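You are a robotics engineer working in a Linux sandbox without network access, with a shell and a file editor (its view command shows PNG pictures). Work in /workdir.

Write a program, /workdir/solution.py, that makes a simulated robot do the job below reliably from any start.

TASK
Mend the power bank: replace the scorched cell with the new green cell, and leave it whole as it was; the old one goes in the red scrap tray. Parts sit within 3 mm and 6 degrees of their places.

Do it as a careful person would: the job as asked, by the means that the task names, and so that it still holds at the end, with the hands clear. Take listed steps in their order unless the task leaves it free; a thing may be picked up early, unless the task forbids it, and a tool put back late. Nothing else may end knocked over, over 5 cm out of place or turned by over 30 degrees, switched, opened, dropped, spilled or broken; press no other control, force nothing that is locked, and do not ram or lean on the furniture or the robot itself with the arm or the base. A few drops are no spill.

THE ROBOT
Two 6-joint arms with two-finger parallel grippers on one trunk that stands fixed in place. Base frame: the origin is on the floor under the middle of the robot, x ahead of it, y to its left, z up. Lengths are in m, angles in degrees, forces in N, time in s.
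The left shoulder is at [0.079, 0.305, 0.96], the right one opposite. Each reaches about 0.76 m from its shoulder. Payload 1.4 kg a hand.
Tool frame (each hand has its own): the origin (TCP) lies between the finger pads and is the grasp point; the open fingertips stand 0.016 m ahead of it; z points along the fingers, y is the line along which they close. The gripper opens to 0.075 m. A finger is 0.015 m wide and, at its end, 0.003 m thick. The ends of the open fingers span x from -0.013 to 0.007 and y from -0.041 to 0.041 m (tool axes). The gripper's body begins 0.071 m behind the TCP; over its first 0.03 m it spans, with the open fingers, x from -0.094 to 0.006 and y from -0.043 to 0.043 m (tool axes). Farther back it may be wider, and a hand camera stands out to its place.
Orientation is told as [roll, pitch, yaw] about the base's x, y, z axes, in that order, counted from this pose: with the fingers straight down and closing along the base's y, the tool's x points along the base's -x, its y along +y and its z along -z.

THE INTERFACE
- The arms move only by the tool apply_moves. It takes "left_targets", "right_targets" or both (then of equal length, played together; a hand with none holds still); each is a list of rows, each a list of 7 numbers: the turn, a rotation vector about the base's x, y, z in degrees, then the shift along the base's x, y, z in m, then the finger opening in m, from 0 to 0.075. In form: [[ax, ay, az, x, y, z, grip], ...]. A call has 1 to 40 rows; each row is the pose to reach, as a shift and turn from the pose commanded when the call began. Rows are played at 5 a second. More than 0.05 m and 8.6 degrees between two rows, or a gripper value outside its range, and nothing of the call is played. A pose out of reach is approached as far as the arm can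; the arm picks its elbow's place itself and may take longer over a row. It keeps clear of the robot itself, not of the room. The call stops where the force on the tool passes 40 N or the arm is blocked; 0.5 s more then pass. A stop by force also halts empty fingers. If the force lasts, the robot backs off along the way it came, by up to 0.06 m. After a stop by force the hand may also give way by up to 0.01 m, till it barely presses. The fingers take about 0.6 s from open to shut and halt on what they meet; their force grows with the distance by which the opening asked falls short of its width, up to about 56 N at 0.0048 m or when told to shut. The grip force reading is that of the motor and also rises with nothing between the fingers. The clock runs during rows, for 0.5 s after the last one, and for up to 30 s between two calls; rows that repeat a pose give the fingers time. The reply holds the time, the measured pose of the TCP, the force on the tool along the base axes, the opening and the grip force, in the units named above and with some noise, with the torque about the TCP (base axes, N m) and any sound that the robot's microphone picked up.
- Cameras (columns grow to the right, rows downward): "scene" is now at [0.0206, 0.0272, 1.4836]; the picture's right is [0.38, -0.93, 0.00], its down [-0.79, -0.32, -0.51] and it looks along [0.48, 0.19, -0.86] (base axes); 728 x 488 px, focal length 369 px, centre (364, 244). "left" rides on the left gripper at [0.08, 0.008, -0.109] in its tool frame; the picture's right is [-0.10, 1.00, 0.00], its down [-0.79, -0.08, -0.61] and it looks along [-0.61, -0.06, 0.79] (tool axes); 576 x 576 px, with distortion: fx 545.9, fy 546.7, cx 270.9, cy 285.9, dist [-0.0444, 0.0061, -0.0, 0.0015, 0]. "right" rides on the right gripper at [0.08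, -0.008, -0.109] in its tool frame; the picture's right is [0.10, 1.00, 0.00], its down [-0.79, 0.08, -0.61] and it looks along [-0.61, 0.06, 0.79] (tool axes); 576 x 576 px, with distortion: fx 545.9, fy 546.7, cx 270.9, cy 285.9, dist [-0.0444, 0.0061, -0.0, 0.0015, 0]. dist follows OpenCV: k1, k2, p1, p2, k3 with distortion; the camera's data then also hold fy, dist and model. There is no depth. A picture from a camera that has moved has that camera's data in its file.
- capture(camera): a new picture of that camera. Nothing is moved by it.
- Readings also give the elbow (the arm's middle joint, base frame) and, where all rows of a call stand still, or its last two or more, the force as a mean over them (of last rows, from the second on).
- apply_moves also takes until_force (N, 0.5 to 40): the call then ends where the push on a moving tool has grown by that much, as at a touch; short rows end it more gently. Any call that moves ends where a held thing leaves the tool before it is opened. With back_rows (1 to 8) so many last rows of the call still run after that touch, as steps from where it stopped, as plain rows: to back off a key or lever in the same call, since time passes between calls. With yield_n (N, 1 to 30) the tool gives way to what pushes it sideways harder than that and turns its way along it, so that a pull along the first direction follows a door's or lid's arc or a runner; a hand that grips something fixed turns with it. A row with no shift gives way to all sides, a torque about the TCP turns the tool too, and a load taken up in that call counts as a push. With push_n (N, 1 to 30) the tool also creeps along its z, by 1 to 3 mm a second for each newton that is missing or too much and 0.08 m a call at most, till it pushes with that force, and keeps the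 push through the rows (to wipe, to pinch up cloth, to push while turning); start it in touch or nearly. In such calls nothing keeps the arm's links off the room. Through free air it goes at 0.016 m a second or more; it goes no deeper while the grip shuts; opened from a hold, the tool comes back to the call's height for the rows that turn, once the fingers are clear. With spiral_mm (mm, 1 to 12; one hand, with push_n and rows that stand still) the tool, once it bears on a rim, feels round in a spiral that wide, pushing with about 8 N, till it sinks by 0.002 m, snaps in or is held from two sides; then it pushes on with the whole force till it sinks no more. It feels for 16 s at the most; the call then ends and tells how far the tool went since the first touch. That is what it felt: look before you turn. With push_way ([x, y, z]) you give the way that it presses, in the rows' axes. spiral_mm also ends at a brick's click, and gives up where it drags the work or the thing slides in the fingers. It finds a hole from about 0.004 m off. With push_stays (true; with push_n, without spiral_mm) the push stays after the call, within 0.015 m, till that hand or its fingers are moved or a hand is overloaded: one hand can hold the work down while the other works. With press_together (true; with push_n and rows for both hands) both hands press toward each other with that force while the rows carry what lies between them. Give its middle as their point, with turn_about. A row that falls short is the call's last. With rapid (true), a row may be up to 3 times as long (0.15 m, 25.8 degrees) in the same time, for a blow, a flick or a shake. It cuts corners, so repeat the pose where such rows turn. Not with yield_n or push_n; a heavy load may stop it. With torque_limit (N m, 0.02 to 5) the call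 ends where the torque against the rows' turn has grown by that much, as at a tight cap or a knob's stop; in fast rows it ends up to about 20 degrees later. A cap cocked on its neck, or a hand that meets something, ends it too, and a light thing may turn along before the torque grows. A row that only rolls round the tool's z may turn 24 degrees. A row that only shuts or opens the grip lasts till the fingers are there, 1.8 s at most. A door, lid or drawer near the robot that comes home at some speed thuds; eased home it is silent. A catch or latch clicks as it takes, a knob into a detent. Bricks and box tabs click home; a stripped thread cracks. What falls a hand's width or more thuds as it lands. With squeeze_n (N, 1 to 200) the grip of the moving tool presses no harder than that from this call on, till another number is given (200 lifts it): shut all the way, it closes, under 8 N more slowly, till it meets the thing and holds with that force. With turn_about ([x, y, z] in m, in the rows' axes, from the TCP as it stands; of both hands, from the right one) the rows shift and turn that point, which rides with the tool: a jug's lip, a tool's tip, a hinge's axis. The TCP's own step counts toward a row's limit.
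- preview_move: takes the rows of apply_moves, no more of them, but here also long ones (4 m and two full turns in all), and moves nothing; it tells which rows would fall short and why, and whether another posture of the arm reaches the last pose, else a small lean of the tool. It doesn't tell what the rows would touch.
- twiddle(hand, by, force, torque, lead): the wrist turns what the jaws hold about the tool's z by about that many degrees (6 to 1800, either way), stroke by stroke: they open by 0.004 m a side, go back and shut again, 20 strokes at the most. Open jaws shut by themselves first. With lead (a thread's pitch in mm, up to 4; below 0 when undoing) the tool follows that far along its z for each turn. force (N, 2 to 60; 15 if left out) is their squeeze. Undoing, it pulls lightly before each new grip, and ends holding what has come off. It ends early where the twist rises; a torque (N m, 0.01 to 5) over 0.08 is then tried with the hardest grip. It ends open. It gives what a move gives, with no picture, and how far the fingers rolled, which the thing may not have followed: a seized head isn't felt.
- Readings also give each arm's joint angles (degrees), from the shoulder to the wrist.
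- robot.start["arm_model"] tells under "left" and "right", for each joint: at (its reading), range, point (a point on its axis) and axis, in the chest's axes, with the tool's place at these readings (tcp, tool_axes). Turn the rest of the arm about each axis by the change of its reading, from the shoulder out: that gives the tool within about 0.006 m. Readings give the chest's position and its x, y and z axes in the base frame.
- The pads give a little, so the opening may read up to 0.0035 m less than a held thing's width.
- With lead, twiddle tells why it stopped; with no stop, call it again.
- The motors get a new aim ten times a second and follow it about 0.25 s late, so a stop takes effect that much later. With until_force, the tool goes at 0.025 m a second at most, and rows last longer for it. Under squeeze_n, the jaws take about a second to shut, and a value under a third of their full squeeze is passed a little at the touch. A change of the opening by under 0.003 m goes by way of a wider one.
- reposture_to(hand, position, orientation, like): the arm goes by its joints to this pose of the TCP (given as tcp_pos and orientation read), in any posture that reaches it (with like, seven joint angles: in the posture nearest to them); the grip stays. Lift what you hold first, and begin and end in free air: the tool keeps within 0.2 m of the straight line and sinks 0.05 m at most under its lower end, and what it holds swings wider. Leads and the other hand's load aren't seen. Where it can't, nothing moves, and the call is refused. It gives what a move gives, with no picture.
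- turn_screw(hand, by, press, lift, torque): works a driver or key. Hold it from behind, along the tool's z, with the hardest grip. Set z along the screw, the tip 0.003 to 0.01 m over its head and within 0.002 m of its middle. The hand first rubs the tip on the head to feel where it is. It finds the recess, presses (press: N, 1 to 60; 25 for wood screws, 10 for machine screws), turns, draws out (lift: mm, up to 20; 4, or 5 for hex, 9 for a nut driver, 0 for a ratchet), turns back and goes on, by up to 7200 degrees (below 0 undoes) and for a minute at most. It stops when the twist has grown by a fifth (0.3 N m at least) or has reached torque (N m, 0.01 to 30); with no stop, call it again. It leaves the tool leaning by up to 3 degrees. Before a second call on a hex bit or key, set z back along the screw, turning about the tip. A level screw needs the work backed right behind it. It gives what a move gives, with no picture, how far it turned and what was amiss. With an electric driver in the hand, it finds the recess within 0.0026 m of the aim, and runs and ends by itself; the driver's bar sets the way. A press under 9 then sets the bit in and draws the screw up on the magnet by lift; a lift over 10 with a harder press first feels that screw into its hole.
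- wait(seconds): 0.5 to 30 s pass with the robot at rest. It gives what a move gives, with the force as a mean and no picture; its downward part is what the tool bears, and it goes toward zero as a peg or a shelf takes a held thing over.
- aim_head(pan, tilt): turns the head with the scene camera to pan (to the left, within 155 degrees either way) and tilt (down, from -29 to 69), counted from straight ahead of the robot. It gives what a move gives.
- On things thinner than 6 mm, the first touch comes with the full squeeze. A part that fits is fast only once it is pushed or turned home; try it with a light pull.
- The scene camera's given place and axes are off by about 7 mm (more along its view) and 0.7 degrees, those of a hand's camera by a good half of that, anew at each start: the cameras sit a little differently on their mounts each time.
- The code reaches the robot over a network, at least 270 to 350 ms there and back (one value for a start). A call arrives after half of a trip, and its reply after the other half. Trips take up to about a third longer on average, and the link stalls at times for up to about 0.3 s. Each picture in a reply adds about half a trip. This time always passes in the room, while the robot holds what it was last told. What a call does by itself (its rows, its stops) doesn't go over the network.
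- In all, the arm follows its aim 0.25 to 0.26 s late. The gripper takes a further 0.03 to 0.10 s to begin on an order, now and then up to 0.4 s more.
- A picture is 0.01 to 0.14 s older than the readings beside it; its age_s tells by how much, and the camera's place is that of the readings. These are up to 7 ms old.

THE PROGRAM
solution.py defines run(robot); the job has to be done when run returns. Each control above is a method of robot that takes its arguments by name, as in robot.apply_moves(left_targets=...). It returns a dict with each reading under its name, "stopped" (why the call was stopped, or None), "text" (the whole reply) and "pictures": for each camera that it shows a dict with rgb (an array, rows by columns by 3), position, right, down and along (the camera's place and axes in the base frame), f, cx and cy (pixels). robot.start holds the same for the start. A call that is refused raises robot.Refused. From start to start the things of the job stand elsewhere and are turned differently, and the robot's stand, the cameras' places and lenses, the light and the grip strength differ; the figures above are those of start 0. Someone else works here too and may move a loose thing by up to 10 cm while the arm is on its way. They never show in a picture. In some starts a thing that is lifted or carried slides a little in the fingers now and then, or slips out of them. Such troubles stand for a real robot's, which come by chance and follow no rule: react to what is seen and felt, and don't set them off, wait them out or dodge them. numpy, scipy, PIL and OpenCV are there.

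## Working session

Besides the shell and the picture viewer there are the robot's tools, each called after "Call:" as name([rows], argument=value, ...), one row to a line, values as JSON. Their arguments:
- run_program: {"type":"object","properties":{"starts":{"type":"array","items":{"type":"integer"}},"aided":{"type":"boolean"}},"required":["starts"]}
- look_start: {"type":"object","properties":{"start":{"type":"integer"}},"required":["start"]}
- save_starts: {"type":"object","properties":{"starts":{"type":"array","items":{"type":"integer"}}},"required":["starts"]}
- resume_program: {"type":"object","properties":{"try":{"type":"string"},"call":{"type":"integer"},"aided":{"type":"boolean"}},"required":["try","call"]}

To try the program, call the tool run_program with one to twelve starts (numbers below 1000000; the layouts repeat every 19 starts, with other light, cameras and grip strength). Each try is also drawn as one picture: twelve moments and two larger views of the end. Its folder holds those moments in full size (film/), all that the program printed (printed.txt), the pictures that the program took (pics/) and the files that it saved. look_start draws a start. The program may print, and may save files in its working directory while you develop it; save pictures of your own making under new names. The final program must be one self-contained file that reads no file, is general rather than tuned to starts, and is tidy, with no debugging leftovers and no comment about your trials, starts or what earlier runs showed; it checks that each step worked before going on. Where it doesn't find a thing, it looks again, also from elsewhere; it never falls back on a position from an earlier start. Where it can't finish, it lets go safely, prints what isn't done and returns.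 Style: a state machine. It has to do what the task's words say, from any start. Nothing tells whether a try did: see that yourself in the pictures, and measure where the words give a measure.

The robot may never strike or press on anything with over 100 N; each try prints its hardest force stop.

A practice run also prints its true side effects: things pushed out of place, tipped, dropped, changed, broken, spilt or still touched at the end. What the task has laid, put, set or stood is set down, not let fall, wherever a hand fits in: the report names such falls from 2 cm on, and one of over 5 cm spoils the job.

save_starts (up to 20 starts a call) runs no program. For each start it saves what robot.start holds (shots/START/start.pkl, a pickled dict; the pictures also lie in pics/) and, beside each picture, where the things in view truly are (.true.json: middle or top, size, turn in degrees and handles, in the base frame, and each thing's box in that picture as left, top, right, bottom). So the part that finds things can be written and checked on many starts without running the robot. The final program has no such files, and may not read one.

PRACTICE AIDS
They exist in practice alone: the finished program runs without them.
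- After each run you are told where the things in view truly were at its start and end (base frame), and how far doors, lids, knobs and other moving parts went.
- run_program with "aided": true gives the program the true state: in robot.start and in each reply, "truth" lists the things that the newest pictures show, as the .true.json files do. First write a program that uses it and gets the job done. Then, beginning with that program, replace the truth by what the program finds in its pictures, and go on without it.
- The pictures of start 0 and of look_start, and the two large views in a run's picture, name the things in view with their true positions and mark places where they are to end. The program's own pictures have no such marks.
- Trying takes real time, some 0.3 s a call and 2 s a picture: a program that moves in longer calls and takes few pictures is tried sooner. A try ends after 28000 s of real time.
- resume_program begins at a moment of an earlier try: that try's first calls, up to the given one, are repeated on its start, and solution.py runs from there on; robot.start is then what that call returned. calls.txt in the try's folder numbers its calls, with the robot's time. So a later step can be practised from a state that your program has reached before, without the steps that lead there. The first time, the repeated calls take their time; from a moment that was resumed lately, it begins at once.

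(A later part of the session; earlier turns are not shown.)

```bash
cd /workdir && ls && wc -l src/*.py && cat build.py && cat ed.py
```

```text
__pycache__
ba.py
build.py
dev.py
e1.py
e2.py
e3.py
ed.py
exp.sh
explib.py
explib2.py
fitsets.py
harvest.py
kin.py
kin_obs.pkl
lg.sh
mont.py
old
pics
pm.py
rec.py
runs
servo.pkl
servo.py
shots
snap.py
solution.py
src
start0
t.py
t2.py
t3.py
t7.py
tcases.py
tplan.py
tr.py
tracing.py
v
   72 src/10_geometry.py
  248 src/20_vision.py
  211 src/30_things.py
  212 src/40_arm.py
  235 src/50_bench.py
  141 src/55_planner.py
  340 src/60_job.py
 1459 total
import glob,sys,re
s='\n\n'.join(open(f).read() for f in sorted(glob.glob('/workdir/src/*.py')))
if 'final' in sys.argv: s=''.join(l for l in s.splitlines(True) if not l.lstrip().startswith('trace('))
else: s+='\n\n'+open('/workdir/tracing.py').read()
open('/workdir/solution.py','w').write(s); compile(s,'solution.py','exec'); print(len(s.splitlines()),'lines')

def sub(f,a,b,n=1):
    f='/workdir/src/'+F[f]; s=open(f).read(); assert s.count(a)>=1,(f,a); open(f,'w').write(s.replace(a,b) if n==0 else s.replace(a,b,n))
def between(f,a,b,new):
    f='/workdir/src/'+F[f]; s=open(f).read(); i=s.index(a); j=s.index(b,i+1) if b else len(s); open(f,'w').write(s[:i]+new+s[j:])
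F=dict(geo='10_geometry.py',vis='20_vision.py',things='30_things.py',arm='40_arm.py',bench='50_bench.py',plan='55_planner.py',job='60_job.py')
```

```bash
cd /workdir && cat src/00*.py src/10*.py src/20*.py
```

```text
import functools
import itertools
from typing import NamedTuple

import cv2
import numpy as np
from scipy.linalg import block_diag
from scipy.ndimage import gaussian_filter1d, maximum_filter1d
from scipy.spatial import ConvexHull
from scipy.spatial.transform import Rotation

MM = 0.001
DEG = np.pi / 180
X, Y, Z = np.eye(3)


# ---------------------------------------------------------------------------
# Poses: 4 x 4 matrices. A twist is a rotation vector followed by a shift.
# ---------------------------------------------------------------------------

def pose(axes=np.eye(3), origin=(0, 0, 0)):
    matrix = np.eye(4)
    matrix[:3, :3], matrix[:3, 3] = axes, origin
    return matrix


def shift(x=0.0, y=0.0, z=0.0):
    return pose(origin=(x, y, z))


def turn(vector):
    return pose(cv2.Rodrigues(np.array(vector, float))[0])


def inv(matrix):
    return pose(matrix[:3, :3].T, -matrix[:3, :3].T @ matrix[:3, 3])


def from_twist(twist):
    return shift(*twist[3:]) @ turn(twist[:3])


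def to_twist(matrix):
    return np.r_[Rotation.from_matrix(matrix[:3, :3]).as_rotvec(), matrix[:3, 3]]


def carry(matrix, points):
    return np.asarray(points) @ matrix[:3, :3].T + matrix[:3, 3]


def unit(vectors):
    return vectors / (np.linalg.norm(vectors, axis=-1, keepdims=True) + 1e-12)


def adjoint(matrix):
    """Takes a small twist from the pose's own frame to its parent's."""
    axes = matrix[:3, :3]
    return np.block([[axes, np.zeros((3, 3))], [np.cross(matrix[:3, 3], axes.T).T, axes]])


def spread(degrees, millimetres):
    """Covariance of a twist, from its deviations (one number or three for each half)."""
    return np.diag(np.r_[np.ones(3) * degrees * DEG, np.ones(3) * millimetres * MM] ** 2)


def difference(one, two):
    """The turn about its own origin and the shift, both in the parent's axes, that take pose two to pose one."""
    return np.r_[Rotation.from_matrix(one[:3, :3] @ two[:3, :3].T).as_rotvec(), one[:3, 3] - two[:3, 3]]


def nudged(matrix, change):
    return pose(turn(change[:3])[:3, :3] @ matrix[:3, :3], matrix[:3, 3] + change[3:])
# ---------------------------------------------------------------------------
# Shapes, and fitting their edges to a picture
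# ---------------------------------------------------------------------------

BLUE, GREEN, ORANGE, RED, BLACK, GREY, TABLE, WHITE, METAL = range(9)
HUES = np.array([(35, 75, 150), (45, 130, 70), (205, 110, 35), (135, 38, 32)], np.float32)


def chroma(rgb):
    red, green, blue = np.moveaxis(rgb, -1, 0)
    return np.stack([(red - green) * 0.87, blue - (red + green) / 2], -1) / (red + green + blue + 20)[..., None]


class View:
    """An undistorted picture, with how much each pixel is like each hue."""

    def __init__(self, picture):
        self.focal = np.array([picture["f"], picture.get("fy", picture["f"])], float)
        self.centre = np.array([picture["cx"], picture["cy"]], float)
        self.pose = pose(Rotation.from_matrix(np.column_stack(
            [picture["right"], picture["down"], picture["along"]])).as_matrix(), picture["position"])
        self.rgb = np.asarray(picture["rgb"], np.float32)
        self.size = np.array(self.rgb.shape[1::-1])
        if picture.get("dist") is not None:
            lens = np.vstack([np.column_stack([np.diag(self.focal), self.centre]), Z])
            self.rgb = cv2.undistort(self.rgb, lens, np.array(picture["dist"], float))
        tint, hues = chroma(cv2.GaussianBlur(self.rgb, (0, 0), 0.8)), chroma(HUES)
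        share = tint @ unit(hues).T
        purity = share / (np.linalg.norm(tint, axis=-1, keepdims=True) + 1e-6)
        self.like = (np.clip(share / np.linalg.norm(hues, axis=1) * 2.4 - 0.6, 0, 1)
                     * np.clip((purity - 0.8) / 0.12, 0, 1)).astype(np.float32)

    def pixels(self, points):
        """Where points of the camera's frame appear."""
        return points[..., :2] / np.maximum(points[..., 2:], 1e-3) * self.focal + self.centre

    def shows(self, pixels, margin=3):
        return np.all((pixels >= margin) & (pixels < self.size - margin), axis=-1)


def sample(image, pixels):
    pixels = pixels.astype(np.float32)
    return cv2.remap(image, pixels[..., 0], pixels[..., 1], cv2.INTER_LINEAR, borderMode=cv2.BORDER_REPLICATE)


class Solid(NamedTuple):
    """A convex body. Its edges are rounded by `bevel` and count by `trust` in a fit."""
    corners: np.ndarray
    paint: int
    bevel: float = 0.0
    trust: float = 1.0


def box(paint, size, heights, at=(0, 0), bevel=0.0, trust=1.0, radius=0.0):
    """An upright box, in millimetres, whose corners are rounded by `radius` as seen from above."""
    bend = [radius * (1 - np.array([np.cos(a), np.sin(a)])) for a in np.arange(4 if radius else 1) * 30 * DEG]
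    corners = [(*(at + (np.divide(size, 2) - inset) * signs), z)
               for signs in itertools.product((-1, 1), repeat=2) for inset in bend for z in heights]
    return Solid(np.array(corners) * MM, paint, bevel * MM, trust)


def rod(paint, radius, heights, at=(0, 0), bevel=0.0, trust=1.0, order=(0, 1, 2)):
    sides = 24 if radius > 5 else 12
    radius *= 2 / (1 + np.cos(np.pi / sides))
    corners = [(at[0] + radius * np.cos(a), at[1] + radius * np.sin(a), z)
               for a in np.arange(sides) * 2 * np.pi / sides for z in heights]
    return Solid(np.array(corners)[:, order] * MM, paint, bevel * MM, trust)


def moved(solids, placed):
    return [solid._replace(corners=carry(placed, solid.corners)) for solid in solids]


class Edges(NamedTuple):
    """Visible edge points of a shape: where they should appear, and how a twist moves them."""
    pixels: np.ndarray
    normals: np.ndarray
    slopes: np.ndarray
    weights: np.ndarray
    inner: np.ndarray
    outer: np.ndarray
    index: np.ndarray


class Shape:
    """A rigid thing made of solids, with points spread along their edges."""

    def __init__(self, *solids, spacing=2.5 * MM, creases=0.3):
        self.solids, self.creases = solids, creases
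        planes, rows = [], []
        for number, solid in enumerate(solids):
            hull = ConvexHull(solid.corners)
            planes.append(np.unique(hull.equations.round(7), axis=0))
            for face, others in enumerate(hull.neighbors):
                for other in others[others > face]:
                    one, two = hull.equations[[face, other], :3]
                    if one @ two > 0.9999 or not solid.trust:
                        continue
                    ends = np.intersect1d(hull.simplices[face], hull.simplices[other])
                    start, end = solid.corners[ends]
                    count = int(np.ceil((np.linalg.norm(end - start) - 0.6 * MM) / spacing))
                    for share in (np.arange(count) + 0.5) / max(count, 1):
                        rows.append((start + share * (end - start), (end - start) / count, one, two,
                                     solid.bevel * (one @ two < 0.5), solid.trust, number, (*ends, share)))
        self.planes = np.vstack(planes).astype(np.float32)
        self.first = np.cumsum([0] + [len(p) for p in planes[:-1]])
        self.corners = np.vstack([solid.corners for solid in solids])
        self.paints = np.array([solid.paint for solid in solids])
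        (self.points, self.steps, self.one, self.two,
         self.bevel, self.trust, self.owner, self.source) = (np.array(column) for column in zip(*rows))

    def silhouette(self, view, placed, paint=None):
        """The pixels that the shape covers, or its solids of one paint."""
        mask = np.zeros(view.rgb.shape[:2], np.uint8)
        for solid in self.solids:
            if paint in (None, solid.paint):
                corners = np.clip(view.pixels(carry(placed, solid.corners)), -5000, 5000)
                cv2.fillConvexPoly(mask, cv2.convexHull(corners.round().astype(np.int32)), 1)
        return mask

    def cast(self, placed, rays):
        """Depth and solid that the camera's rays meet first; `placed` is in the camera's frame."""
        closing = (rays @ placed[:3, :3]).astype(np.float32) @ self.planes[:, :3].T + np.float32(1e-12)
        reach = -(self.planes @ inv(placed)[:, 3]).astype(np.float32) / closing
        enter = np.maximum.reduceat(np.where(closing < 0, reach, 0), self.first, axis=1)
        leave = np.minimum.reduceat(np.where(closing > 0, reach, 9), self.first, axis=1)
        depth = np.where(enter < leave, enter, 9)
        return depth.min(axis=1), depth.argmin(axis=1)

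    def edges(self, view, placed, others):
        """The edge points that neither the shape itself nor the (shape, pose) `others` hide."""
        to_eye = unit(inv(placed)[:3, 3] - self.points)
        one, two = np.sum(self.one * to_eye, axis=1), np.sum(self.two * to_eye, axis=1)
        outline = one * two < 0
        crease = (np.minimum(one, two) > 0) & (np.sum(self.one * self.two, axis=1) < 0.5)
        middle = self.one + self.two
        outward = unit(np.cross(self.steps, to_eye))
        outward *= np.sign(np.sum(outward * middle, axis=1, keepdims=True) + 1e-9)
        points = self.points + self.bevel[:, None] * (np.where(outline[:, None], outward, unit(middle)) - middle)
        seen = carry(placed, points)
        index = np.flatnonzero((outline | crease) & view.shows(view.pixels(seen)) & (seen[:, 2] > 0.02))
        points, seen, outward = points[index], seen[index], outward[index]
        pixels = view.pixels(seen)
        across = (outward @ placed[:3, :3].T)[:, :2]
        normals = unit(across)
        lengths = np.linalg.norm(view.pixels(seen + self.steps[index] @ placed[:3, :3].T) - pixels, axis=1)
        scale = view.focal[0] / seen[:, 2] / np.linalg.norm(across, axis=1)
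        beside = (1.5 + 0.5 * self.bevel[index] * scale)[:, None] * normals
        rays = np.column_stack([(np.vstack([pixels - beside, pixels + beside]) - view.centre) / view.focal,
                                np.ones(2 * len(index))])
        depth, solid = self.cast(placed, rays)
        paint = np.where(depth < 9, self.paints[solid], TABLE)
        for shape, where in others:
            other_depth, other_solid = shape.cast(where, rays)
            nearer = other_depth < depth
            depth[nearer], solid[nearer], paint[nearer] = other_depth[nearer], -1, shape.paints[other_solid[nearer]]
        depth, solid, paint = depth.reshape(2, -1), solid.reshape(2, -1), paint.reshape(2, -1)
        keep = (solid[0] == self.owner[index]) & (depth[0] < 9) & (depth[1] > seen[:, 2] - 6 / scale)
        weights = self.trust[index] * np.minimum(lengths / 6, 1.5) * np.where(paint[0] == paint[1], self.creases, 1)
        slopes = np.hstack([np.cross(points, outward), outward]) * scale[:, None]
        keep &= weights > 0
        return Edges(*(column[keep] for column in (pixels, normals, slopes, weights, paint[0], paint[1], index)))


def edge_evidence(view, edges, reach):
    """Across each edge point: how well each step in the picture suits it (0 to 1), and its exact offset."""
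    offsets = np.arange(-reach - 3, reach + 4)
    line = edges.pixels[:, None] + offsets[:, None] * edges.normals[:, None]
    along = (edges.normals[:, ::-1] * (1, -1))[:, None]
    colour = np.mean([sample(view.rgb, line + k * along) for k in (-2, -1, 0, 1, 2)], axis=0)
    slope = gaussian_filter1d(colour ** 2, 0.9, axis=1, order=1)
    steep = np.linalg.norm(slope, axis=2)
    before, here, after = steep[:, 2:-4], steep[:, 3:-3], steep[:, 4:-2]
    peak = (here > before) & (here >= after) & view.shows(line[:, 3:-3], 2)
    exact = offsets[3:-3] + np.where(peak, 0.5 * (after - before) / (2 * here - before - after + 1e-6), 0)
    level = colour[:, 3:-3].mean(axis=2) + 1
    strength = here ** 2 / (here ** 2 + ((3 + 0.06 * level) * level) ** 2)

    like = sample(view.like, line)
    like = np.dstack([like] + [1 - like.max(axis=2)] * (METAL - BLACK) + [np.ones(like.shape[:2])])
    rows = np.arange(len(line))
    inner, outer = like[rows, :, edges.inner], like[rows, :, edges.outer]
    inner_hue, outer_hue = (edges.inner < BLACK)[:, None], (edges.outer < BLACK)[:, None]
    change = np.maximum(inner_hue * (inner[:, :-6] - inner[:, 6:]), outer_hue * (outer[:, 6:] - outer[:, :-6]))
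    both = np.minimum(inner[:, :-6], outer[:, 6:])
    brighter = np.sign(edges.outer - edges.inner) * (np.maximum(edges.inner, edges.outer) < METAL)
    ordered = 0.5 + 0.5 * brighter[:, None] * np.sign(slope[:, 3:-3].sum(axis=2))
    hued = (inner_hue | outer_hue) & (edges.inner != edges.outer)[:, None]
    suits = np.where(hued, np.clip(1.5 * change, 0, 1), both * ordered)
    return peak * strength * (0.15 + 0.85 * suits), exact


class Fit(NamedTuple):
    """A shape's pose in the camera's frame, what the picture alone tells of it, and how well it matches."""
    pose: np.ndarray
    information: np.ndarray
    gradient: np.ndarray
    match: float
    support: float


def search(edges, evidence, mean, covariance, draws):
    """The twist that lays most edges on evidence, by drawing ever more narrowly from the prior."""
    reach = evidence.shape[1] // 2
    chance = np.random.default_rng(0)
    rows = chance.permutation(len(evidence))[:400]
    precision, root = np.linalg.inv(covariance), np.linalg.cholesky(covariance)
    slopes = edges.slopes[rows].T.astype(np.float32)
    stiffness = slopes @ slopes.T / len(rows)
    best = mean[None]
    for blur in np.geomspace(max(reach / 8, 1.5), 1.0, 4):
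        table = gaussian_filter1d(maximum_filter1d(evidence[rows], 2 * int(blur) + 1, axis=1), blur, axis=1)
        table = np.pad(table * edges.weights[rows, None], ((0, 0), (1, 1))).astype(np.float32)
        twists = np.vstack([best, best[chance.integers(len(best), size=draws)]
                            + chance.standard_normal((draws, 6)) @ root.T])
        columns = np.clip(twists.astype(np.float32) @ slopes + reach + 1.5, 0, 2 * reach + 2).astype(np.int32)
        score = table[np.arange(len(rows)), columns].sum(axis=1) / edges.weights[rows].sum()
        score -= 0.002 * np.sum((twists - mean) @ precision * (twists - mean), axis=1)
        best = twists[np.argsort(-score)[:30]]
        root = np.linalg.cholesky(np.linalg.inv(2 * precision + 3 * stiffness / blur ** 2))
    return best[0]


def fit(view, shape, guess, covariance, others=()):
    """Lay the shape's edges on the picture's, from a guess with the given covariance (in the shape's frame)."""
    placed, precision = guess, np.linalg.inv(covariance)
    for share, blur in ((1.0, 2.0), (0.3, 1.5), (0, 1.0), (0, 0.8)):
        edges = shape.edges(view, placed, others)
        if edges.weights.sum() < 3:
            return Fit(guess, np.zeros((6, 6)), np.zeros(6), 0.0, 0.0)
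        back = to_twist(inv(placed) @ guess)
        doubt = np.sqrt(np.mean(np.sum(edges.slopes @ covariance * edges.slopes, axis=1)))
        evidence, exact = edge_evidence(view, edges, int(np.clip(3 * share * doubt, 5, 90)))
        twist = np.zeros(6)
        if share * doubt > 1.5:
            twist = search(edges, evidence, twist, covariance * share ** 2, 2500 if share == 1 else 800)
        for _ in range(8):
            miss = exact - (edges.slopes @ twist)[:, None]
            pull = evidence * np.exp(-0.5 * (miss / blur) ** 2)
            total = pull.sum(axis=1)
            weighted = edges.slopes.T * edges.weights * total / (total + 0.2) / 1.2 ** 2
            information = weighted @ edges.slopes
            gradient = weighted @ ((pull * miss).sum(axis=1) / (total + 1e-9))
            step = np.linalg.solve(information + precision, gradient + precision @ (back - twist))
            twist, gradient = twist + step, gradient - information @ step
        placed = placed @ from_twist(twist)
    support = float(edges.weights @ np.minimum(total / (total + 0.2) * 1.2, 1))
    return Fit(placed, information, gradient, support / edges.weights.sum(), support)cat: 'src/00*.py': No such file or directory
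```

```bash
cd /workdir && cat src/30*.py
```

```text
# ---------------------------------------------------------------------------
# The things of the job. Sizes are in millimetres. Each thing's frame has its
# origin under its middle, x along its length and z up.
# ---------------------------------------------------------------------------

def both(build):
    return [solid for side in (-1, 1) for solid in build(side)]


VISE = [box(GREY, (138.4, 70.3), (-0.3, 14.9), bevel=1), box(BLUE, (115.3, 29.8), (14.9, 38), bevel=0.5),
        rod(METAL, 7.8, (-46.9, -37.6), (0, 21.1), bevel=0.3, order=(0, 2, 1)),
        rod(METAL, 2.5, (-37.6, -26), (0, 21.1), trust=0, order=(0, 2, 1)),
        *both(lambda k: [box(GREY, (24, 23), (-0.3, 6.3), (79.4 * k, 0), bevel=0.5),
                         rod(METAL, 4.5, (6.3, 8.4), (81.9 * k, 0), bevel=0.5),
                         box(GREY, (79.1, 12.4), (14.9, 28.1), (0, 23.5 * k), bevel=1),
                         box(RED, (75.7, 2), (14.9, 27), (0, 16 * k))])]
RACK = [box(BLACK, (109.2, 23.7), (38, 45.2), bevel=0.3),
        *both(lambda k: [box(BLACK, (9.8, 16), (45.2, 85.7), (49 * k, 0), bevel=0.3),
                         rod(METAL, 1.9, (85.7, 102.2), (49 * k, 0), bevel=1)])]
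COVER = [box(BLUE, (115.4, 29.7), (0, 78.2), bevel=1, radius=3.5),
         *both(lambda k: [box(BLACK, (13.2, 5.65), (78.2, 78.3), (27 * k, 0))])]
BOARD = [box(BLACK, (108, 21.6), (0, 7.6), bevel=0.3), box(GREEN, (87.7, 21.1), (7.6, 9)),
         box(GREY, (9.6, 9.6), (9, 12.4), bevel=0.7),
         *both(lambda k: [rod(METAL, 2.7, (7.6, 7.65), (49 * k, 0)),
                          box(METAL, (14.2, 6.7), (9, 17), (27.1 * k, 0), trust=0),
                          box(WHITE, (14.2, 6.7), (17, 17.1), (27.1 * k, 0)),
                          box(BLACK, (12, 4.7), (17.1, 17.15), (27.1 * k, 0))])]
BRIDGE = [box(ORANGE, (108, 21.65), (0, 9), bevel=0.3), box(METAL, (80.2, 7.1), (9, 9.1)),
          *both(lambda k: [rod(METAL, 2.7, (9, 9.05), (49 * k, 0))])]
TRAY = [box(RED, (115, 85), (0, 24), bevel=1.5, radius=8)]
TRAY_FLOOR = 4 * MM
UPRIGHT, ON_SIDE, ON_END = np.eye(4), turn(X * 90 * DEG), turn(Y * 90 * DEG)
FINGERS_DOWN = np.diag([-1.0, 1.0, -1.0, 1.0])
SOCKETS = (-31.5, -10.5, 10.5, 31.5)
ARM_PLATE = [box(BLACK, (240, 834), (870, 895), (47, 0))]
HAND_BODY = [box(BLACK, (100, 96), (-101, -62), (-44, 0)), box(BLACK, (40, 50), (-135, -95), (85, 0)),
             box(BLACK, (60, 30), (-135, -105), (35, 0)), box(BLACK, (64, 64), (-200, -101), (-44.5, 0)),
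             box(BLACK, (100, 100), (-280, -200), (-44.5, 0))]


def cell_solids(paint):
    return [rod(paint, 8.93, (0, 65), bevel=1.7), rod(WHITE if paint == GREEN else BLACK, 7, (65, 65.05)),
            rod(METAL, 3.6, (65, 65.2))]


@functools.lru_cache(maxsize=None)
def hand_shape(side, gap):
    """The fingers in the tool's frame at an opening in millimetres, as their camera sees them."""
    blade = [(6, -0.1, 16), (6, 2.8, 16), (-7.9, -0.1, 15), (-7.9, 2.8, 15), (6, 7.6, -11.2),
             (6, 3.8, -54), (6, 7.6, -54), (-67.7, 2.6, -56), (-67.7, 7.6, -56)]
    root = [(6, 7.6, -11.2), (6, 3, -11.2), (6, 24.9, -53.6), (6, 24.9, -62), (6, 5, -62),
            (-70, 8, -56), (-70, 20, -62), (-70, 8, -62)]
    slider = box(BLACK, (4, 59), (-81, -62.8), (3.6, (gap / 2 - 5.55) * (1 if side == "left" else -1)))
    return Shape(slider, *both(lambda k: [Solid(np.add(part, gap / 2 * Y) * (1, k, 1) * MM, BLACK)
                                          for part in (blade, root)]), creases=0)


def skin(solids, spacing=12 * MM):
    """Points all over the solids' faces."""
    points = [corner for solid in solids for corner in solid.corners]
    for solid in solids:
        for triangle in solid.corners[ConvexHull(solid.corners).simplices]:
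            count = int(np.ptp(triangle, axis=0).max() / spacing) + 1
            points += [(i, j, count - i - j) @ triangle / count for i in range(count + 1) for j in range(count + 1 - i)]
    points = np.array(points)
    return points[np.unique((points / spacing * 2).round(), axis=0, return_index=True)[1]]


@functools.lru_cache(maxsize=None)
def hand_skin(gap):
    """Points on the hand, and the room that each needs: the farther from the fingertips, the more."""
    points = skin([*hand_shape("left", gap).solids[1:], *HAND_BODY])
    return points, np.interp(-points[:, 2], (0, 0.06, 0.28), (0, 3 * MM, 10 * MM))


class Thing:
    """A rigid thing and what is known of it. Its pose is in the vise's frame; None while it is lost."""

    def __init__(self, name, solids, hue, rests=(UPRIGHT,)):
        self.name, self.solids, self.hue, self.rests = name, solids, hue, rests
        self.shape = Shape(*solids)
        self.low, self.high = self.shape.corners.min(axis=0), self.shape.corners.max(axis=0)
        self.middle = self.high[2] / 2 * Z
        self.coloured = np.vstack([solid.corners for solid in solids if solid.paint == hue])
        self.round, self.tall = self.high[0] < 0.01, self.high[2] > 0.03
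        self.skin, self.pose, self.last_pose = skin(solids), None, np.eye(4)

    def lose(self):
        self.last_pose, self.pose = self.pose, None

    def distance(self, points):
        """How far points are from the box round the thing; below zero inside it."""
        beyond = np.abs(carry(inv(self.pose), points) - (self.low + self.high) / 2) - (self.high - self.low) / 2
        return np.linalg.norm(np.maximum(beyond, 0), axis=-1) + np.minimum(beyond.max(axis=-1), 0)

    def grounded(self, turned):
        """The pose in which it rests on the table turned like that, with its middle over the origin."""
        placed = turned @ shift(*-self.middle)
        return shift(z=-carry(placed, self.shape.corners)[:, 2].min()) @ placed

    def resting_poses(self):
        for rest in self.rests:
            for yaw in [0] if self.round and rest is UPRIGHT else range(0, 180, 15):
                yield self.grounded(turn(Z * yaw * DEG) @ rest)


class Grasp(NamedTuple):
    """A part's pose in the tool's frame, its width there, and whether it can be put in its seat like that."""
    hold: np.ndarray
    width: float
    cost: float
    seats: bool

    @property
    def opening(self):
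        return self.width + 22 * MM


def pointing(heading, pitch):
    """The tool's turn with the camera behind and the fingers leaning forward from straight down."""
    return turn(Z * heading * DEG) @ turn(-Y * pitch * DEG) @ FINGERS_DOWN


def pinches(tip, width, pitches, best, side=UPRIGHT, cost=0.0, ahead=0.0):
    """Grasps that come against the z of `side` and close along its y, with the fingers' ends at `tip`."""
    def tool(heading, pitch):
        lean = shift(ahead * MM, 0, 7 * MM * abs(np.sin((pitch + 4) * DEG))) @ pointing(0, pitch)
        return shift(*np.multiply(tip, MM)) @ side @ turn(Z * heading * DEG) @ lean @ shift(1 * MM, 0, -15.5 * MM)

    return [Grasp(inv(tool(heading, pitch)), width * MM, cost + abs(pitch - best) / 8, side is UPRIGHT)
            for heading in (0, 180) for pitch in range(pitches[0], pitches[1] + 1, 10)]


class Part(Thing):
    """A part of the power bank. It is guided up to `guided` above its seat and can move sideways from `free` on."""

    def __init__(self, name, solids, hue, rests, grasps, seat, guided, free, snaps=False):
        super().__init__(name, solids, hue, rests)
        self.grasps, self.seat, self.snaps = grasps, shift(*np.multiply(seat, MM)), snaps
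        self.guided, self.free = guided * MM, free * MM
        self.pose, self.seated = self.seat, True

    def twins(self, placed):
        """The poses that can't be told from this one and offer other grasps."""
        if not self.round or self.rise(placed):
            return [placed]
        return [placed @ turn(Z * spin * DEG) for spin in (range(0, 180, 15) if placed[2, 2] > 0.7 else (0,))]

    def rise(self, placed):
        """How far it has to be lifted from this pose to get free of the bank."""
        offset = placed[:3, 3] - self.seat[:3, 3]
        return max(self.free - offset[2], 0) if np.linalg.norm(offset[:2]) < 0.012 else 0


def cover():
    grasps = pinches((0, 0, 50), 29.7, (-25, 45), 15)
    return Part("cover", COVER, BLUE, (UPRIGHT, ON_SIDE, ON_END), grasps, (0, 0, 38), guided=66, free=74, snaps=True)


def strip(name, solids, hue, level, snaps):
    """A flat part that slides down the two posts."""
    grasps = [grasp for x in (0, -22, 22) for grasp in pinches((x, 0, 3), 21.4, (-25, 45), 5, cost=abs(x) / 5)]
    return Part(name, solids, hue, (UPRIGHT, ON_SIDE), grasps, (0, 0, level), 102.2 - level, 102.2 - level, snaps)


def cell(name, paint, socket):
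    grasps = [grasp for pitch in (5, 15, 25, 35)
              for grasp in pinches((0, 0, 46 + pitch / 15), 17.5, (pitch, pitch), 15, ahead=pitch / 10 - 1.5)]
    return Part(name, cell_solids(paint), paint, (UPRIGHT, ON_END), grasps, (socket, 0, 20.6), guided=24.6, free=80)


def spot(view, camera, thing, others):
    """Poses on the plane z = 0 at which the thing covers a patch of its hue: (overlap, pose), best first."""
    def on_level(pixel, height):
        ray = camera[:3, :3] @ np.r_[(pixel - view.centre) / view.focal, 1]
        return (camera[:3, 3] + ray * (height - camera[2, 3]) / min(ray[2], -1e-3))[:2]

    hue = view.like[..., thing.hue] > 0.4
    hidden = np.zeros_like(hue)
    for shape, placed in others:
        hidden |= shape.silhouette(view, placed) > 0
        hue &= cv2.dilate(shape.silhouette(view, placed, thing.hue), np.ones((5, 5))) == 0
    count, labels, boxes, centres = cv2.connectedComponentsWithStats(cv2.dilate(np.uint8(hue), np.ones((3, 3))))
    hidden = np.float32(hidden & (labels == 0))
    found = []
    for label in 1 + np.argsort(-boxes[1:count, cv2.CC_STAT_AREA])[:15]:
        patch = np.float32(labels == label)
        area, best = patch.sum(), (0.2, None)
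        for rest in thing.resting_poses():
            height = carry(rest, thing.middle)[2]
            placed = inv(camera) @ shift(*on_level(centres[label], height)) @ rest
            if not 0.05 < placed[2, 3] < 1.3:
                continue
            outline = view.pixels(carry(placed, thing.coloured))
            corner = outline.min(axis=0).round()
            size = np.minimum(np.ptp(outline, axis=0).astype(int) + 2, 600)
            stencil = cv2.fillConvexPoly(np.zeros(size[::-1], np.float32),
                                         cv2.convexHull((outline - corner).round().astype(np.int32)), 1)
            if not 0.1 < area / stencil.sum() < 2.5:
                continue
            window = (tuple(size + size // 2 * 2), tuple(corner + (size - 1) / 2 + 1))
            shared, unseen = (
                cv2.matchTemplate(cv2.getRectSubPix(np.pad(mask, 1, constant_values=beyond), *window),
                                  stencil, cv2.TM_CCORR) for mask, beyond in ((patch, 0), (hidden, 1)))
            _, overlap, _, offset = cv2.minMaxLoc(shared / (stencil.sum() - 0.85 * unseen + area - shared))
            overlap *= 1 if rest[2, 2] > 0.5 else 0.8
            if overlap > best[0]:
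                best = overlap, shift(*on_level(centres[label] + offset - size // 2, height)) @ rest
        if best[1] is not None:
            found.append(best)
    return sorted(found, key=lambda entry: -entry[0])
```

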